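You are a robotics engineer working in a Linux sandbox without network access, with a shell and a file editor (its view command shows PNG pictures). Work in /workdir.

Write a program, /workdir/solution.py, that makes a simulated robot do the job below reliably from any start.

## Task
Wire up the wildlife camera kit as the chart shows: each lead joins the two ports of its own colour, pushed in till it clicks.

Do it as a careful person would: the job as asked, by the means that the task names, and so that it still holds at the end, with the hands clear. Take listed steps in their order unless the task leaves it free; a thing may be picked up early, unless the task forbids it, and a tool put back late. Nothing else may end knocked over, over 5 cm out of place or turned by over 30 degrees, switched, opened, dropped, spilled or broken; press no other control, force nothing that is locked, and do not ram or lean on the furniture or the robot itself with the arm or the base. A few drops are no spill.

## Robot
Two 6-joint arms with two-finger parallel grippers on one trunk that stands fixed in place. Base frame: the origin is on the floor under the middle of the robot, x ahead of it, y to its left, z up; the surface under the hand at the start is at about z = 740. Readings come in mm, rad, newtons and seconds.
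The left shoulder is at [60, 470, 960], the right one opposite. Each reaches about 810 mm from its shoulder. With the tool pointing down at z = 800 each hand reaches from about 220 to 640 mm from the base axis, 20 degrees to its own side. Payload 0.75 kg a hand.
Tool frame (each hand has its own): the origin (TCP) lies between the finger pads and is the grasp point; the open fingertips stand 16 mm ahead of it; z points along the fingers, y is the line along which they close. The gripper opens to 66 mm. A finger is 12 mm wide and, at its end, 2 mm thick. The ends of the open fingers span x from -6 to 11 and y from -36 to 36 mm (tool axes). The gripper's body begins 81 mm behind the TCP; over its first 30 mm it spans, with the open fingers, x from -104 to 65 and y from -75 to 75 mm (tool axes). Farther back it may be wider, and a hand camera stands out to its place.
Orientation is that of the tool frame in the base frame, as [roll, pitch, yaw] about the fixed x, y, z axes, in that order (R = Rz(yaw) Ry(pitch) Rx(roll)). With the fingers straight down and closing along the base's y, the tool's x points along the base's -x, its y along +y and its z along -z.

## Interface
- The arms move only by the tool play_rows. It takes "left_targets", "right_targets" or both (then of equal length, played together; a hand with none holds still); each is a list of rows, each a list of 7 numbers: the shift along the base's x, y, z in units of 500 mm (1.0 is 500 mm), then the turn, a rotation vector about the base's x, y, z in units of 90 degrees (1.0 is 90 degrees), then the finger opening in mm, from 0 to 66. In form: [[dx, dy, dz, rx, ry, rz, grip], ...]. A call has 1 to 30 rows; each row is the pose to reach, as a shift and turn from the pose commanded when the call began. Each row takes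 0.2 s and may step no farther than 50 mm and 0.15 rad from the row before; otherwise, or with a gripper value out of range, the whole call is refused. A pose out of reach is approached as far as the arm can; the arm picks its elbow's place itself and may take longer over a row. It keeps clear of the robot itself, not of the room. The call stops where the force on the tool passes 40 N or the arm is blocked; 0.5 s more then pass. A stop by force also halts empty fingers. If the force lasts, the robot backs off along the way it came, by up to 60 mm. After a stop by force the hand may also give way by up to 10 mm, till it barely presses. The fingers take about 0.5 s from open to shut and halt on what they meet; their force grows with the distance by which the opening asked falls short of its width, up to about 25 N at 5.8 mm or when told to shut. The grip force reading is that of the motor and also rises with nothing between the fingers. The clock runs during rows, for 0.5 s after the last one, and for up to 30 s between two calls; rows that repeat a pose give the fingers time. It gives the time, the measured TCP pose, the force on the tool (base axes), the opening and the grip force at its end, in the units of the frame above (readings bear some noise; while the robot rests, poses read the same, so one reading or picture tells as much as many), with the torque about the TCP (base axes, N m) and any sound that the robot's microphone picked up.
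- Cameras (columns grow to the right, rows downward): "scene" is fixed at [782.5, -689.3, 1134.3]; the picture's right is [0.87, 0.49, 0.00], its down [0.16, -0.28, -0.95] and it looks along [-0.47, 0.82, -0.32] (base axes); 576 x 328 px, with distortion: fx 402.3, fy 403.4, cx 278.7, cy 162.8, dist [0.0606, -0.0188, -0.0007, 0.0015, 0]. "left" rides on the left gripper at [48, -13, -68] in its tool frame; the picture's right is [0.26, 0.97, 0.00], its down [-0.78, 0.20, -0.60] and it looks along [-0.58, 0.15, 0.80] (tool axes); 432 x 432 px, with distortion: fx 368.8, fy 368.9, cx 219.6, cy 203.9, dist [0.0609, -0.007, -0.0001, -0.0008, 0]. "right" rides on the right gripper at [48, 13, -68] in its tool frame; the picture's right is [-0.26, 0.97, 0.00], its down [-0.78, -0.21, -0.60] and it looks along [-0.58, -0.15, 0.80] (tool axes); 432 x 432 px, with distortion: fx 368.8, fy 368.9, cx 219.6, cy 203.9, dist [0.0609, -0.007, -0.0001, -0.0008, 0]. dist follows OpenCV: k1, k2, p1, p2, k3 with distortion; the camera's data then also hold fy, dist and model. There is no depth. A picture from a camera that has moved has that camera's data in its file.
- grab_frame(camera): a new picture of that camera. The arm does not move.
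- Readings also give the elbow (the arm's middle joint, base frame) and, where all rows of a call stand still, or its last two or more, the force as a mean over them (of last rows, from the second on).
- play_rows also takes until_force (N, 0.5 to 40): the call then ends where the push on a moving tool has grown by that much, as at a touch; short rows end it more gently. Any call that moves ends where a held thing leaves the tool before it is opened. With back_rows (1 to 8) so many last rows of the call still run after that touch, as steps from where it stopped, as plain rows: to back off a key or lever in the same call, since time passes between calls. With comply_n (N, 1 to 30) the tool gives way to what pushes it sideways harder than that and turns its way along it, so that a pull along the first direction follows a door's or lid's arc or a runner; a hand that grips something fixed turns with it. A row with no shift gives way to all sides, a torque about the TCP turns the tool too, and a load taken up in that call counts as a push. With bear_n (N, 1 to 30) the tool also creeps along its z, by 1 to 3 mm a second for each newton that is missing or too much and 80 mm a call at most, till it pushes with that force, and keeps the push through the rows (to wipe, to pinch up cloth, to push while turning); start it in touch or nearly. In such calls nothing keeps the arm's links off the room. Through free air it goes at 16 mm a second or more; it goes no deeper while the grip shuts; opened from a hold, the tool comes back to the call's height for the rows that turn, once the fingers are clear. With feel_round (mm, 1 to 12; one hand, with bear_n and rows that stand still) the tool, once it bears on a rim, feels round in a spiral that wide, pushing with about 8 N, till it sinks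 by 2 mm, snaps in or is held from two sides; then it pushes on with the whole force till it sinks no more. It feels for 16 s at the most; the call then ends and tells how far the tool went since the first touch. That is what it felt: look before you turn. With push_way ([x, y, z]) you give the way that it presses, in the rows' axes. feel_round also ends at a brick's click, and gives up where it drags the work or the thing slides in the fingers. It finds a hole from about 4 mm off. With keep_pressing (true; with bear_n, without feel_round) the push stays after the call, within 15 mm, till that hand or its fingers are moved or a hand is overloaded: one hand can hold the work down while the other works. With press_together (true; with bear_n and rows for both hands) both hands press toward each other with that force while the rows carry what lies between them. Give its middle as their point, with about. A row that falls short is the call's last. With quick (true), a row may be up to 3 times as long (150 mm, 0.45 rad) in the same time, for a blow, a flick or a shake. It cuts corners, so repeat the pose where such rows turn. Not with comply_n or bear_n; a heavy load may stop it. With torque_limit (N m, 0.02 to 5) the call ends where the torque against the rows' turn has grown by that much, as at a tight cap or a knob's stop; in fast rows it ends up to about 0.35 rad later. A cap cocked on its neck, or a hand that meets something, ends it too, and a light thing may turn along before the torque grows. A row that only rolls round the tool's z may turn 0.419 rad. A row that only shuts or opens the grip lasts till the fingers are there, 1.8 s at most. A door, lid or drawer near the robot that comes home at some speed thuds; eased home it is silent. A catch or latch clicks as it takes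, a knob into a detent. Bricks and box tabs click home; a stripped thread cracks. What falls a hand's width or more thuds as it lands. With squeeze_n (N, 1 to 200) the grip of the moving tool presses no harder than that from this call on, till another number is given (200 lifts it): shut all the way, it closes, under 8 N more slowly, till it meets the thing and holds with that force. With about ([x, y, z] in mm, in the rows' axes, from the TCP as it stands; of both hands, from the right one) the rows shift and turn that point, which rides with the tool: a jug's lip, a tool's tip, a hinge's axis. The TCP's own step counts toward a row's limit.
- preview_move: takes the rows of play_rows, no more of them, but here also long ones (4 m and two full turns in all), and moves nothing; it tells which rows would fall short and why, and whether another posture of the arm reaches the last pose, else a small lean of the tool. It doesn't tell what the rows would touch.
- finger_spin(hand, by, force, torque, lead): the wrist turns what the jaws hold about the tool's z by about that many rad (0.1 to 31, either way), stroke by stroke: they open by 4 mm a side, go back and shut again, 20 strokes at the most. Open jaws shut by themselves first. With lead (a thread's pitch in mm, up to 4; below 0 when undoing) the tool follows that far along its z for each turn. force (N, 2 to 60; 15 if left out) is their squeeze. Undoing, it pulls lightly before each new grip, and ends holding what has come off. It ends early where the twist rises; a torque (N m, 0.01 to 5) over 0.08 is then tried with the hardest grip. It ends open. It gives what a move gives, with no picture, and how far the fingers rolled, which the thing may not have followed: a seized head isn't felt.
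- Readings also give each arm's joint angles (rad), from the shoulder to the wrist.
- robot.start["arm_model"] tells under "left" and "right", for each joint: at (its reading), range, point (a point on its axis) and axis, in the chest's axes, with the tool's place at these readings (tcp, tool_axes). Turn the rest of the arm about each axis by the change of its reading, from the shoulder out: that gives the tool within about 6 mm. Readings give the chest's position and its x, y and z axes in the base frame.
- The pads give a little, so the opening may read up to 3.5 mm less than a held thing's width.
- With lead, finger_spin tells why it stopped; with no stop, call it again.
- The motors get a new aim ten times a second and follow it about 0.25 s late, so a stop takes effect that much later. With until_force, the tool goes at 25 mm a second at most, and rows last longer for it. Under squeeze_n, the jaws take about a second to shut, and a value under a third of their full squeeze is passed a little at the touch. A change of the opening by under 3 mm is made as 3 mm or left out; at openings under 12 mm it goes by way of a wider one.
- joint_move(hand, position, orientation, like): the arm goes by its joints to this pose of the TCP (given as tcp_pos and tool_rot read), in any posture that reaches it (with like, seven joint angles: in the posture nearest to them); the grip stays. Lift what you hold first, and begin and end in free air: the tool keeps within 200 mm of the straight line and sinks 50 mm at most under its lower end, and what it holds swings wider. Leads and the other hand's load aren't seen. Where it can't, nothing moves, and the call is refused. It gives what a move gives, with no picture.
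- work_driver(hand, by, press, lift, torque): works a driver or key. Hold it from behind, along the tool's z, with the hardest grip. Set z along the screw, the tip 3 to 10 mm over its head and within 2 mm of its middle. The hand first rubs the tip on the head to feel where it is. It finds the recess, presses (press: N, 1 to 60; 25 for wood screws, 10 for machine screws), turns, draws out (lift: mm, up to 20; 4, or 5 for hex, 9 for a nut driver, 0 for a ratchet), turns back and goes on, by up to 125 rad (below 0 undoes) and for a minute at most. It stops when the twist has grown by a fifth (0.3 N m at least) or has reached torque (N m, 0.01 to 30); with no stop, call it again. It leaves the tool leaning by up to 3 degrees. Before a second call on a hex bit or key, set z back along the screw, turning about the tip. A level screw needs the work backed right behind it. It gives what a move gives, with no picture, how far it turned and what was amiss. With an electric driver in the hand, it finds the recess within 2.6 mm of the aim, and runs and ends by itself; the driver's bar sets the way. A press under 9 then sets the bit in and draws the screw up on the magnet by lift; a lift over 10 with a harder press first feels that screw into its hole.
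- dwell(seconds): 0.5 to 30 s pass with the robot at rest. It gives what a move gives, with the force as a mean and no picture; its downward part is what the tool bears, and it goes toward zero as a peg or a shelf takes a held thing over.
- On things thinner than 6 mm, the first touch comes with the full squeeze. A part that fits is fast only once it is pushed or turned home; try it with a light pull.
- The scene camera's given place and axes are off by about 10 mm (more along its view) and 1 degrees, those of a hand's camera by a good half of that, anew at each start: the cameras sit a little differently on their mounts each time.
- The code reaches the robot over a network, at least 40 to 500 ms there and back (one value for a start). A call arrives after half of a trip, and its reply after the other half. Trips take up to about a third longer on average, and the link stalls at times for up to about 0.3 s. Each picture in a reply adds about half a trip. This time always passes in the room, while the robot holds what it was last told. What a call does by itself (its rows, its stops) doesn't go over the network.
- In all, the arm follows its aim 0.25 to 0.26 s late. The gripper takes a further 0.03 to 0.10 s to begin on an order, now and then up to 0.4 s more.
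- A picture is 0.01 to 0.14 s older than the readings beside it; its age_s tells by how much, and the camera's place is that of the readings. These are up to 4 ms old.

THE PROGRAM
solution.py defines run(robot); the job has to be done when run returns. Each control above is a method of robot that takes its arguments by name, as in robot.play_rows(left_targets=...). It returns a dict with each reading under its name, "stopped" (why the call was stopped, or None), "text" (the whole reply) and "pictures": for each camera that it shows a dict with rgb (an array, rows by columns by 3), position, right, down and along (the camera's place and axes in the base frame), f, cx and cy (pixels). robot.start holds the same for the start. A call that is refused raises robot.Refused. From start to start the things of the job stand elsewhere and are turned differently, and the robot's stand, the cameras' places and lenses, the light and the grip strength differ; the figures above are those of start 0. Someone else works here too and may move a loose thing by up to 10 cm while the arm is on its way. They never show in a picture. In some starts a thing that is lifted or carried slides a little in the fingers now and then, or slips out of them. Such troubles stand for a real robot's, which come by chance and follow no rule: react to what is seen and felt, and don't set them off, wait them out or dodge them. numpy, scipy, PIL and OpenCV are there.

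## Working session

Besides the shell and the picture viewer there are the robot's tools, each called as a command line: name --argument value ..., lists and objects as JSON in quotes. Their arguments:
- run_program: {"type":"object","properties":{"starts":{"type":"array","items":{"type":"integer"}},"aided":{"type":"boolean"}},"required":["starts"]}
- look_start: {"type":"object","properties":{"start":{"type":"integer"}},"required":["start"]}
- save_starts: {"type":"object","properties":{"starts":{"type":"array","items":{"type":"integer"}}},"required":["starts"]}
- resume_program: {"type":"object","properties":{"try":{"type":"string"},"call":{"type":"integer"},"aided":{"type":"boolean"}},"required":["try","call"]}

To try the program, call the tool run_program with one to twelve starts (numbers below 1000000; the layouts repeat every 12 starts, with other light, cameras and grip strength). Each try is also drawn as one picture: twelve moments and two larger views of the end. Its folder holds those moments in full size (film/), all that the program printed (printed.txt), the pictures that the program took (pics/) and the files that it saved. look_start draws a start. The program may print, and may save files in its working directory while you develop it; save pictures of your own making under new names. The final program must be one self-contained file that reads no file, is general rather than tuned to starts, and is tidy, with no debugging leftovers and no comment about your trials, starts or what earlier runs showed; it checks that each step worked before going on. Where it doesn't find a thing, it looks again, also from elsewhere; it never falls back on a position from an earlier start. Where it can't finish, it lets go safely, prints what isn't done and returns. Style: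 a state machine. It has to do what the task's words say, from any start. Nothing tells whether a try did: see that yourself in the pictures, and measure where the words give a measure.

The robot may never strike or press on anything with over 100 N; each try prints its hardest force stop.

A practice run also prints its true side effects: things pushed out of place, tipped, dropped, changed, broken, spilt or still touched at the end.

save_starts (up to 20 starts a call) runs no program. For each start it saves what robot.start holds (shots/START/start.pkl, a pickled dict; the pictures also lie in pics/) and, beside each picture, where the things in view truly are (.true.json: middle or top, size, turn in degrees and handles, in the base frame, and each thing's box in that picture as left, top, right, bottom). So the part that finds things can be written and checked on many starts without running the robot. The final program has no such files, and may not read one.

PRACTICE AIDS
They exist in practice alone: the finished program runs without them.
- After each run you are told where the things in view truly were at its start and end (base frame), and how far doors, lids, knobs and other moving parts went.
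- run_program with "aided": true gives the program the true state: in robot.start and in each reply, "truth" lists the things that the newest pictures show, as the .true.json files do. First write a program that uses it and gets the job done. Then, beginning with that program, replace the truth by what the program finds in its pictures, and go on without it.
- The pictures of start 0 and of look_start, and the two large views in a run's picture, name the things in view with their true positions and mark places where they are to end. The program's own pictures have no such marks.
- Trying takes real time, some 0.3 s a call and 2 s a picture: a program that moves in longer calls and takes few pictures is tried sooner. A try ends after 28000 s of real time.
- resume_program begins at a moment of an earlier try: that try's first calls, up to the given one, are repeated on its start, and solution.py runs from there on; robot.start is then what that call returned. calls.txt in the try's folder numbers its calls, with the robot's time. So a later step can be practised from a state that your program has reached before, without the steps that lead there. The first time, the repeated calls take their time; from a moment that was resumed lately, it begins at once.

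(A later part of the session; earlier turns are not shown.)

```bash
cd /workdir && ls -la . src dev && wc -l src/*
```

```text
.:
total 88
drwxr-xr-x  8 agent agent  4096 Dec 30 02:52 .
drwxr-xr-x 22 root  root   4096 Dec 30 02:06 ..
-rw-r--r--  1 agent agent   242 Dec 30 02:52 build.py
drwxr-xr-x  2 agent agent  4096 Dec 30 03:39 dev
drwxr-xr-x  2 agent agent  4096 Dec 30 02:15 pics
drwxr-xr-x 31 agent agent  4096 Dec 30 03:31 runs
drwxr-xr-x 34 agent agent  4096 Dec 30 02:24 shots
-rw-r--r--  1 agent agent 43633 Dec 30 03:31 solution.py
drwxr-xr-x  2 agent agent  4096 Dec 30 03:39 src
drwxr-xr-x  3 agent agent  4096 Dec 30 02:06 start0

dev:
total 3868
drwxr-xr-x 2 agent agent   4096 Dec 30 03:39 .
drwxr-xr-x 8 agent agent   4096 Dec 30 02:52 ..
-rw-r--r-- 1 agent agent   1351 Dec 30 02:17 a1.py
-rw-r--r-- 1 agent agent   3343 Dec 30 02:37 a10.py
-rw-r--r-- 1 agent agent    671 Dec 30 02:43 a11.py
-rw-r--r-- 1 agent agent   1633 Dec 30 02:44 a12.py
-rw-r--r-- 1 agent agent    493 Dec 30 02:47 a13.py
-rw-r--r-- 1 agent agent    499 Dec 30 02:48 a14.py
-rw-r--r-- 1 agent agent    828 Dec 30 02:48 a15.py
-rw-r--r-- 1 agent agent    892 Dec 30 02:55 a16.py
-rw-r--r-- 1 agent agent   1289 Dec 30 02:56 a17.py
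-rw-r--r-- 1 agent agent    757 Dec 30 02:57 a18.py
-rw-r--r-- 1 agent agent   1702 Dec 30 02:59 a19.py
-rw-r--r-- 1 agent agent   1076 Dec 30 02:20 a2.py
-rw-r--r-- 1 agent agent   1393 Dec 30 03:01 a20.py
-rw-r--r-- 1 agent agent   1270 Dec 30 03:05 a21.py
-rw-r--r-- 1 agent agent   1167 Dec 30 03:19 a22.py
-rw-r--r-- 1 agent agent    736 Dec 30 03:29 a23.py
-rw-r--r-- 1 agent agent    786 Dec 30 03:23 a24.py
-rw-r--r-- 1 agent agent   1222 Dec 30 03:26 a25.py
-rw-r--r-- 1 agent agent   1291 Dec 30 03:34 a26.py
-rw-r--r-- 1 agent agent    969 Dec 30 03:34 a27.py
-rw-r--r-- 1 agent agent    940 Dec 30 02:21 a3.py
-rw-r--r-- 1 agent agent   1675 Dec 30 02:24 a4.py
-rw-r--r-- 1 agent agent   1243 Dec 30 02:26 a5.py
-rw-r--r-- 1 agent agent   2413 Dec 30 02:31 a6.py
-rw-r--r-- 1 agent agent   3479 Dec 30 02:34 a7.py
-rw-r--r-- 1 agent agent   2387 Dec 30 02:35 a8.py
-rw-r--r-- 1 agent agent    807 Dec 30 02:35 a9.py
-rw-r--r-- 1 agent agent 664069 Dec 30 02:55 ba_006_start0.pkl
-rw-r--r-- 1 agent agent 599036 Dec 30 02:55 ba_006_start18.pkl
-rw-r--r-- 1 agent agent 654474 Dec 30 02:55 ba_006_start3.pkl
-rw-r--r-- 1 agent agent   2223 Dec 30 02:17 base.py
-rw-r--r-- 1 agent agent    921 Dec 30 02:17 cam.py
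-rw-r--r-- 1 agent agent    213 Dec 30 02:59 devices.py
-rw-r--r-- 1 agent agent    645 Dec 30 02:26 draw.py
-rw-r--r-- 1 agent agent    230 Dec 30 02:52 e5.py
-rw-r--r-- 1 agent agent    803 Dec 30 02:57 e6.py
-rw-r--r-- 1 agent agent   1910 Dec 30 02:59 e7.py
-rw-r--r-- 1 agent agent   2120 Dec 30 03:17 e8.py
-rw-r--r-- 1 agent agent    732 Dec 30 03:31 e9.py
-rw-r--r-- 1 agent agent   1166 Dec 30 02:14 exp1.py
-rw-r--r-- 1 agent agent   1475 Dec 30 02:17 exp2.py
-rw-r--r-- 1 agent agent   1743 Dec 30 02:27 exp3.py
-rw-r--r-- 1 agent agent   2136 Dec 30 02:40 exp4.py
-rw-r--r-- 1 agent agent   1192 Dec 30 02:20 kin.py
-rw-r--r-- 1 agent agent   1165 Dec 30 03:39 lib.py
-rw-r--r-- 1 agent agent   1792 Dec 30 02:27 mov.py
-rw-r--r-- 1 agent agent 631328 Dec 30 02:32 obs_006_start0.pkl
-rw-r--r-- 1 agent agent 566370 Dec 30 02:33 obs_006_start18.pkl
-rw-r--r-- 1 agent agent 622663 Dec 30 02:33 obs_006_start3.pkl
-rw-r--r-- 1 agent agent    621 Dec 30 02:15 sheet.py
-rw-r--r-- 1 agent agent   8795 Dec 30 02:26 vis.py
-rw-r--r-- 1 agent agent   2456 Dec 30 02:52 wrap.py

src:
total 92
drwxr-xr-x 2 agent agent  4096 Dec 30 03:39 .
drwxr-xr-x 8 agent agent  4096 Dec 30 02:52 ..
-rw-r--r-- 1 agent agent  3414 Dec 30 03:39 10_geometry.py
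-rw-r--r-- 1 agent agent 16130 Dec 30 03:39 20_vision.py
-rw-r--r-- 1 agent agent 10330 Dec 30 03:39 30_hand.py
-rw-r--r-- 1 agent agent  8714 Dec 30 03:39 40_site.py
-rw-r--r-- 1 agent agent  7557 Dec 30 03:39 50_room.py
-rw-r--r-- 1 agent agent  8952 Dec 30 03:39 55_plans.py
-rw-r--r-- 1 agent agent 19308 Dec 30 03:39 60_job.py
  121 src/10_geometry.py
  305 src/20_vision.py
  225 src/30_hand.py
  171 src/40_site.py
  143 src/50_room.py
  176 src/55_plans.py
  397 src/60_job.py
 1538 total
```

```bash
cd /workdir && cat src/00* src/10_geometry.py src/20_vision.py 2>/dev/null
```

```text
"""Wires up the wildlife camera kit: each lead is plugged into the two ports of its own colour.

Lengths are in mm and angles in rad. A plug's frame has its origin in the middle of the body and
x along the pin; a port's frame has its origin in the hole's mouth, x into the hole and z up.
"""
import copy
import functools
import itertools
import math
from collections import namedtuple

import cv2
import numpy as np
from scipy.spatial.transform import Rotation

SIDES = ("left", "right")
COLOURS = ("yellow", "red", "blue", "green")

# The kit.
TABLE_Z = 740.0
PORT_Z = TABLE_Z + 36.0
RING_RADIUS = 13.0
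BODY = np.array([15.0, 7.5, 7.5])  # half sizes of a plug's body
BODY_ROUNDING = 3.0
LYING_Z = TABLE_Z + BODY[2]
CABLE_Z = TABLE_Z + 2.5
PIN = {"yellow": 30.0, "red": 30.0, "blue": 14.0, "green": 14.0}
SPAN = {"yellow": 410.0, "red": 310.0, "blue": 310.0, "green": 410.0}  # from body to body

UP = np.array([0.0, 0.0, 1.0])


# ---------------------------------------------------------------------------------- geometry

def unit(vector):
    return vector / np.linalg.norm(vector, axis=-1, keepdims=True)


def wrap(angle):
    return (angle + math.pi) % math.tau - math.pi


def turn(vector):
    """The rotation matrix of a rotation vector."""
    return cv2.Rodrigues(np.array(vector, float))[0]


def turn_of(matrix):
    """The rotation vector of a rotation matrix."""
    return cv2.Rodrigues(np.array(matrix, float))[0].ravel()


def level(yaw):
    return turn([0.0, 0.0, yaw])


def squared_up(matrix):
    u, _, vt = np.linalg.svd(np.array(matrix, float))
    return u @ vt


def tool_axes(heading, tilt):
    """Fingers down and closing across the heading, with their tips leaning toward it by tilt."""
    return level(heading) @ turn([0.0, math.pi - tilt, 0.0])


def heading_of(axes):
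    """The heading of a frame, taken from its y axis so that a tilt does not matter."""
    return math.atan2(-axes[0, 1], axes[1, 1])


def direction(heading):
    return np.array([math.cos(heading), math.sin(heading), 0.0])


def distance(a, b):
    return np.linalg.norm(np.subtract(a, b), axis=-1)


def grid(*axes):
    return np.array(list(itertools.product(*axes)), float)


class Pose:
    """A rigid frame. Calling it carries points from the frame into its parent."""

    def __init__(self, p=(0, 0, 0), R=np.eye(3)):
        self.p, self.R = np.array(p, float), R

    def __call__(self, points):
        return self.p + np.asarray(points, float) @ self.R.T

    def __matmul__(self, other):
        return Pose(self(other.p), self.R @ other.R)

    def inverse(self):
        return Pose(-self.p @ self.R, self.R.T)

    def local(self, points):
        return (np.asarray(points, float) - self.p) @ self.R

    def moved(self, shift, rotation=(0, 0, 0)):
        """Shifted and turned about its origin, in the parent's axes."""
        return Pose(self.p + shift, turn(rotation) @ self.R)

    def stepped(self, shift, rotation=(0, 0, 0)):
        """Shifted and turned in its own axes."""
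        return self @ Pose(shift, turn(rotation))

    def at_height(self, z):
        return Pose([self.p[0], self.p[1], z], self.R)

    def way_to(self, other):
        """The shift and the rotation vector that lead to the other frame, in the parent's axes."""
        return np.r_[other.p - self.p, turn_of(other.R @ self.R.T)]

    @property
    def heading(self):
        return heading_of(self.R)


# ------------------------------------------------------------------------------------ vision

HUES = {"yellow": (49, 9), "red": (2, 11), "blue": (219, 11), "green": (130, 26)}
LEAST_SATURATION = {"yellow": 0.48, "red": 0.55, "blue": 0.47, "green": 0.33}
SHEEN = 0.6  # pixels along the rim of a plug in which gloss hides its colour

# Points of a model's outline, their outward normals in the picture, and the edges found there.
Edges = namedtuple("Edges", "points normals pixels")
Fit = namedtuple("Fit", "pose edges share rms spread")


def sample(image, pixels):
    pixels = np.asarray(pixels, np.float32)
    rows = pixels.reshape(-1, pixels.shape[-2], 2)
    values = cv2.remap(image, rows, None, cv2.INTER_LINEAR, borderMode=cv2.BORDER_REPLICATE)
    return values.reshape(pixels.shape[:-1])


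class View:
    """An undistorted, white-balanced picture with the pose of its camera."""

    def __init__(self, picture):
        axes = squared_up(np.column_stack([picture[k] for k in ("right", "down", "along")]))
        self.pose = Pose(picture["position"], axes)
        self.focal = np.array([picture["f"], picture.get("fy", picture["f"])], float)
        self.centre = np.array([picture["cx"], picture["cy"]], float)
        lens = np.vstack([np.column_stack([np.diag(self.focal), self.centre]), UP])
        distortion = np.array(picture.get("dist", np.zeros(5)), float)
        rgb = cv2.undistort(np.ascontiguousarray(picture["rgb"][..., :3]), lens, distortion)
        rgb = cv2.GaussianBlur(rgb.astype(np.float32), (0, 0), 0.8)
        top = rgb.max(2)
        grey = (top > 60) & (top < 240) & (top - rgb.min(2) < 0.3 * top)
        cast = np.median(rgb[grey], 0) if grey.sum() > 2000 else np.ones(3)
        self.rgb = (rgb * (cast.mean() / cast) ** 0.8).astype(np.float32)
        self.hsv = cv2.cvtColor(self.rgb / 255, cv2.COLOR_RGB2HSV)
        self.size = np.array(rgb.shape[1::-1])
        self.bloom = 0.25  # pixels by which a coloured patch looks too wide

    def project(self, points):
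        local = self.pose.local(points)
        return local[..., :2] / np.maximum(local[..., 2:], 1e-3) * self.focal + self.centre

    def scale(self, points):
        """Pixels per mm at these points."""
        return self.focal[0] / np.maximum(self.pose.local(points)[..., 2], 1e-3)

    def at_height(self, pixels, z):
        """Where the rays through these pixels meet a level plane."""
        flat = (np.asarray(pixels, float) - self.centre) / self.focal
        rays = np.concatenate([flat, np.ones_like(flat[..., :1])], -1) @ self.pose.R.T
        return self.pose.p + rays * (z - self.pose.p[2]) / np.minimum(rays[..., 2:], -1e-3)

    def shows(self, pixels, margin=4):
        return ((pixels > margin) & (pixels < self.size - 1 - margin)).all(-1)

    def shadow(self, points):
        """The part of the picture that a convex thing with these corners covers."""
        mask = np.zeros(self.size[::-1], np.float32)
        pixels = np.clip(self.project(points), -4000, 4000).astype(np.int32)
        return cv2.fillConvexPoly(mask, cv2.convexHull(pixels), 1)

    def mask(self, colour):
        hue, width = HUES[colour]
        h, s, v = cv2.split(self.hsv)
        near = np.abs((h - hue + 180) % 360 - 180) < width
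        mask = (near & (s > LEAST_SATURATION[colour]) & (s * v > 0.09)).astype(np.float32)
        return cv2.morphologyEx(mask, cv2.MORPH_CLOSE, np.ones((3, 3), np.uint8))

    def strength(self, colour):
        """How much of the colour each pixel holds."""
        r, g, b = cv2.split(self.rgb)
        if colour == "yellow":
            amount = np.minimum(r, g) - b - np.maximum(2 * np.abs(0.9 * r - g) - 0.3 * r, 0)
        else:
            own, *others = {"red": (r, g, b), "green": (g, r, b), "blue": (b, r, g)}[colour]
            amount = own - np.maximum(*others)
        return np.maximum(amount, 0)

    def misfit(self, points, edges):
        """Pixels by which points lie outside their edges, and the gradient of that by each point."""
        local = self.pose.local(points)
        lateral = edges.normals * self.focal / local[:, 2:]
        axial = -(lateral * local[:, :2]).sum(1) / local[:, 2]
        error = ((self.project(points) - edges.pixels) * edges.normals).sum(1) + self.bloom
        return error, np.column_stack([lateral, axial]) @ self.pose.R.T


def outward_normals(view, pose, points, tangents, outward):
    pixels = view.project(pose(points))
    along = view.project(pose(points + 0.1 * tangents)) - pixels
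    normals = unit(along[:, ::-1] * [1, -1])
    away = view.project(pose(points + 0.1 * outward)) - pixels
    return normals * np.sign((normals * away).sum(1))[:, None]


def ring_outline(view, pose):
    angles = np.linspace(0, math.tau, 48, endpoint=False)
    outward = np.column_stack([0 * angles, np.cos(angles), np.sin(angles)])
    points = RING_RADIUS * outward
    return points, outward_normals(view, pose, points, np.cross([1, 0, 0], outward), outward)


def plug_outline(view, pose):
    """The silhouette of a plug's body, without the part that its boot and cable may cover."""
    eye = pose.local(view.pose.p)
    corners = grid(*[(-1, 1)] * 3) * (BODY - BODY_ROUNDING)
    pixels = view.project(pose(corners))
    hull = cv2.convexHull(pixels.astype(np.float32), returnPoints=False).ravel()
    starts, ends = corners[hull], corners[np.roll(hull, -1)]
    sides = unit(np.cross(starts - eye, ends - eye))
    sides *= np.sign((sides * starts).sum(1))[:, None]
    rows = list(zip(starts, unit(sides + np.roll(sides, 1, 0))))
    for a, b, side, length in zip(starts, ends, sides, distance(pixels[hull], pixels[np.roll(hull, -1)])):
        count = int(np.clip(length / 4, 1, 12))
        rows += [(a + (k + 0.5) / count * (b - a), side) for k in range(count)]
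    cores, outward = np.array(rows).transpose(1, 0, 2)
    points = cores + (BODY_ROUNDING - SHEEN / view.scale(pose.p)) * outward
    sights = unit(points - eye)
    tail = grid(np.arange(-16, -45, -3), [0], [0])
    free = np.linalg.norm(np.cross(tail - eye, sights[:, None]), axis=2).min(1) > 5.2
    return points[free], outward_normals(view, pose, points, np.cross(sights, outward), outward)[free]


def finger_outline(opening):
    """The outline function of the two fingertips as a hand's own camera sees them."""
    half = opening / 2
    lines = (([-1.3, half, 16], [-0.36, 0.1, -1], 30, [-1, -0.3, 0]),
             ([-1.3, half, 16], [1, 0, 0], 9, [0, -0.5, 1]),
             ([8.6, half + 2, 16], [0.2, 0.43, -1], 16, [1, 0.3, 0]))
    one = np.array([(np.add(start, np.multiply(t, way)), way, outward)
                    for start, way, length, outward in lines for t in np.linspace(1, length, 8)])
    points, tangents, outward = np.concatenate([one, one * [1, -1, 1]]).transpose(1, 0, 2)
    return lambda view, pose: (points, outward_normals(view, pose, points, tangents, outward))


def trace_edges(image, pixels, normals, reach):
    """Along each normal, the place where the image falls off, and whether there is one."""
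    steps = np.arange(-reach - 3, reach + 3.01, 0.5)
    profile = sample(image, pixels[:, None] + steps[:, None] * normals[:, None])
    inner, outer, middles = profile[:, :-12], profile[:, 12:], steps[6:-6]
    fall = (profile[:, 4:-8] - profile[:, 8:-4]) * (1 - 0.4 * (middles / reach) ** 2)
    fall *= (outer < 0.5 * inner) & (inner > 14)
    best = fall.argmax(1)
    window = np.take_along_axis(profile, best[:, None] + np.arange(13), 1)
    high, low = window[:, :3].mean(1, keepdims=True), window[:, -3:].mean(1, keepdims=True)
    filled = np.clip((window[:, 1:-1] - low) / np.maximum(high - low, 1), 0, 1).sum(1)
    return pixels + (middles[best] - 2.75 + 0.5 * filled)[:, None] * normals, fall.max(1) > 6


def align(view, edges, guess, sigmas, state, tolerance):
    """Refines the step from a guessed pose that lays the points on their edges."""
    prior = np.diag(np.asarray(sigmas, float) ** -2)
    for width in tolerance * np.array([2, 2, 1, 1, 1, 1]):
        pose = guess.stepped(state[:3], state[3:])
        points = pose(edges.points)
        error, gradient = view.misfit(points, edges)
        slope = np.hstack([gradient @ guess.R, np.cross(points - pose.p, gradient) @ guess.R])
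        weighted = slope.T / (0.6 * (1 + (error / width) ** 2)) ** 2
        information = weighted @ slope + prior
        state = state - np.linalg.solve(information, weighted @ error + prior @ state)
    return state, error, np.sqrt(np.diag(np.linalg.inv(information)))


def fit_outline(view, image, outline, guess, sigmas, reaches=(10, 6, 3, 3), hidden=None, start=None):
    """The pose near a guess (sigmas along its own axes) at which an outline fits the image."""
    state = np.zeros(6) if start is None else Pose().way_to(guess.inverse() @ start)
    for reach in reaches:
        pose = guess.stepped(state[:3], state[3:])
        points, normals = outline(view, pose)
        pixels = view.project(pose(points))
        visible = view.shows(pixels)
        if hidden is not None and len(points):
            visible &= sample(hidden, pixels) < 0.5
        if visible.sum() < 6:
            return None
        found, good = trace_edges(image, pixels, normals, reach)
        good &= visible & view.shows(found)
        if good.sum() < 6:
            return None
        edges = Edges(points[good], normals[good], found[good])
        state, error, spread = align(view, edges, guess, sigmas, state, max(0.7, reach / 3))
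    close = np.abs(error) < 1.3
    if close.sum() < 6:
        return None
    return Fit(guess.stepped(state[:3], state[3:]), Edges(*(part[close] for part in edges)),
               close.sum() / visible.sum(), math.sqrt(np.mean(error[close] ** 2)), spread)


def best_shift(view, image, outline, guess, shifts, gap):
    """The most contrast across an outline at any of these shifts, and the guess so shifted."""
    points, normals = outline(view, guess)
    pixels = view.project(guess(shifts[:, None] + points))
    contrast = sample(image, pixels - gap * normals) - sample(image, pixels + gap * normals)
    contrast = (contrast * view.shows(pixels, 6)).mean(1)
    return contrast.max(), guess.stepped(shifts[contrast.argmax()])


def find_rings(view, colour):
    """The middles of all whole port rings of one colour."""
    mask, strength, middles = view.mask(colour).astype(np.uint8), view.strength(colour), []
    for contour in cv2.findContours(mask, cv2.RETR_EXTERNAL, cv2.CHAIN_APPROX_NONE)[0]:
        if len(contour) < 24 or not view.shows(contour[:, 0], 2).all():
            continue
        centre, sizes, _ = cv2.fitEllipse(contour)
        minor, major = sorted(size + 1 for size in sizes)
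        area = cv2.contourArea(contour) + 0.55 * len(contour)
        middle = view.at_height(centre, PORT_Z)
        if (minor < 0.3 * major or abs(area / (math.pi * minor * major / 4) - 1) > 0.08
                or not 0.75 < major / 2 / view.scale(middle) / RING_RADIUS < 1.3):
            continue
        around = grid(*[np.linspace(-1, 1, 7)] * 2) * minor
        hole, ring = (sample(strength, centre + share * around) for share in (0.08, 0.28))
        if hole.min() < 0.8 * np.median(ring):
            middles.append(middle)
    return middles


def ridges(view, mask, z):
    """The middles of the patches and stripes in a mask, taken to lie at z, and their radii."""
    depth = cv2.distanceTransform(mask.astype(np.uint8), cv2.DIST_L2, 5)
    rows, columns = np.nonzero((depth >= cv2.dilate(depth, np.ones((5, 5))) - 0.2) & (depth > 1))
    spots = view.at_height(np.column_stack([columns, rows]), z)
    scales = view.scale(spots)
    sharp = scales > 0.6
    return spots[sharp], (depth[rows, columns] / scales)[sharp]


def find_plugs(view, colour, plausible):
    """Fits of the plugs of one colour that lie at plausible places on the table, the best first."""
    mask, strength, tried, fits = view.mask(colour), view.strength(colour), [], []
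    spots, radii = ridges(view, mask, LYING_Z)
    for k in np.argsort(-radii):
        spot, scale = spots[k], view.scale(spots[k])
        if not 4.6 < radii[k] < 14 or any(distance(spot, t) < 12 for t in tried) or not plausible(spot):
            continue
        tried.append(spot)
        shifts = grid(np.arange(-15, 16, 2.5), (-2, 0, 2), [0])
        contrast, guess = max((best_shift(view, mask, plug_outline, Pose(spot, level(yaw)), shifts, 1.8 * scale)
                               for yaw in np.radians(np.arange(0, 360, 12))), key=lambda pair: pair[0])
        if contrast < 0.4:
            continue
        tail = grid(np.arange(20, 36, 3), [0], [-1])
        ahead, behind = (sample(cv2.dilate(mask, np.ones((3, 3))), view.project(guess(tail * [s, 1, 1]))).mean()
                         for s in (1, -1))
        if ahead > behind:
            guess = guess.stepped([0, 0, 0], [0, 0, math.pi])
        fit = fit_outline(view, strength, plug_outline, guess, [8, 8, 2, 0.05, 0.06, 0.15],
                          (max(3, 4 * scale), max(3, 2 * scale), 3))
        if (fit and fit.share > 0.6 and abs(ahead - behind) > 0.3 and abs(fit.pose.p[2] - LYING_Z - 2) < 10
                and view.shows(view.project(fit.pose(grid((-13, 13), [0], [0])))).all()):
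            fits.append(fit)
    fits.sort(key=lambda fit: -fit.share)
    return [fit for k, fit in enumerate(fits)
            if all(distance(fit.pose.p, better.pose.p) > 13 for better in fits[:k])]


def find_cable(view, colour):
    """Frames along those stretches of a cable that lie on the table clear of other leads."""
    mask, frames = view.mask(colour), []
    spots, radii = ridges(view, mask, CABLE_Z)
    own, foreign = (view.at_height(np.argwhere(part)[:, ::-1], CABLE_Z)
                    for part in (mask, sum(view.mask(other) for other in COLOURS if other != colour)))
    for spot in spots[(radii > 1.4) & (radii < 4.2)]:
        if any(distance(spot, frame.p) < 10 for frame in frames) or (distance(foreign, spot) < 15).sum() > 8:
            continue
        near = own[distance(own, spot) < 16, :2] - spot[:2]
        (across, along), axes = np.linalg.eigh(near.T @ near / len(near))
        if across < 5 and along > 55 and np.linalg.norm(near.mean(0)) < 3:
            frames.append(Pose(spot, level(math.atan2(axes[1, 1], axes[0, 1]))))
    return frames


def track_plug(view, colour, guess, shifts, turns, sigmas, hidden=None):
    """The fit of a plug that is within these shifts and turns of a guess, or None."""
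    mask, scale = view.mask(colour), view.scale(guess.p)
    _, start = max((best_shift(view, mask, plug_outline, guess.stepped([0, 0, 0], rotation), shifts, 1.5 * scale)
                    for rotation in turns), key=lambda pair: pair[0])
    fit = fit_outline(view, view.strength(colour), plug_outline, guess, sigmas,
                      (max(3, 2.5 * scale), max(3, 1.5 * scale), 3, 3), hidden, start)
    return fit if fit and fit.share > 0.55 and len(fit.edges.points) >= 10 else None


def track_ring(view, colour, guess, sigma, hidden):
    """The pose of a partly hidden port near a guess, or None."""
    shifts = grid([0], *[np.linspace(-3, 3, 13) * sigma] * 2)
    _, start = best_shift(view, view.mask(colour) * (hidden < 0.5), ring_outline, guess, shifts, 4)
    fit = fit_outline(view, view.strength(colour), ring_outline, guess, [sigma] * 3 + [0.001, 0.01, 0.01],
                      (8, 5, 3, 3), hidden, start)
    return Pose(fit.pose.p, guess.R) if fit and fit.share > 0.6 and len(fit.edges.points) >= 10 else None


def finger_shadows(view, opening):
    """What each finger hides in a view of its own hand, the one nearer to the camera first."""
    half = opening / 2
    finger = np.concatenate([grid((-2, 9), (half - 0.3, half + 2), [16.5]),
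                             grid((-24, 20), (half + 5, half + 27), [-45])])
    near = math.copysign(1, view.hand.mount.p[1])
    return [view.shadow(view.tool(finger * [1, sign, 1])) for sign in (near, -near)]


def plug_points(colour):
    """The corners of a plug's body and the tip of its pin."""
    return np.concatenate([grid(*[(-1, 1)] * 3) * BODY, grid([BODY[0] + PIN[colour]], (-2, 2), (-2, 2))])
```

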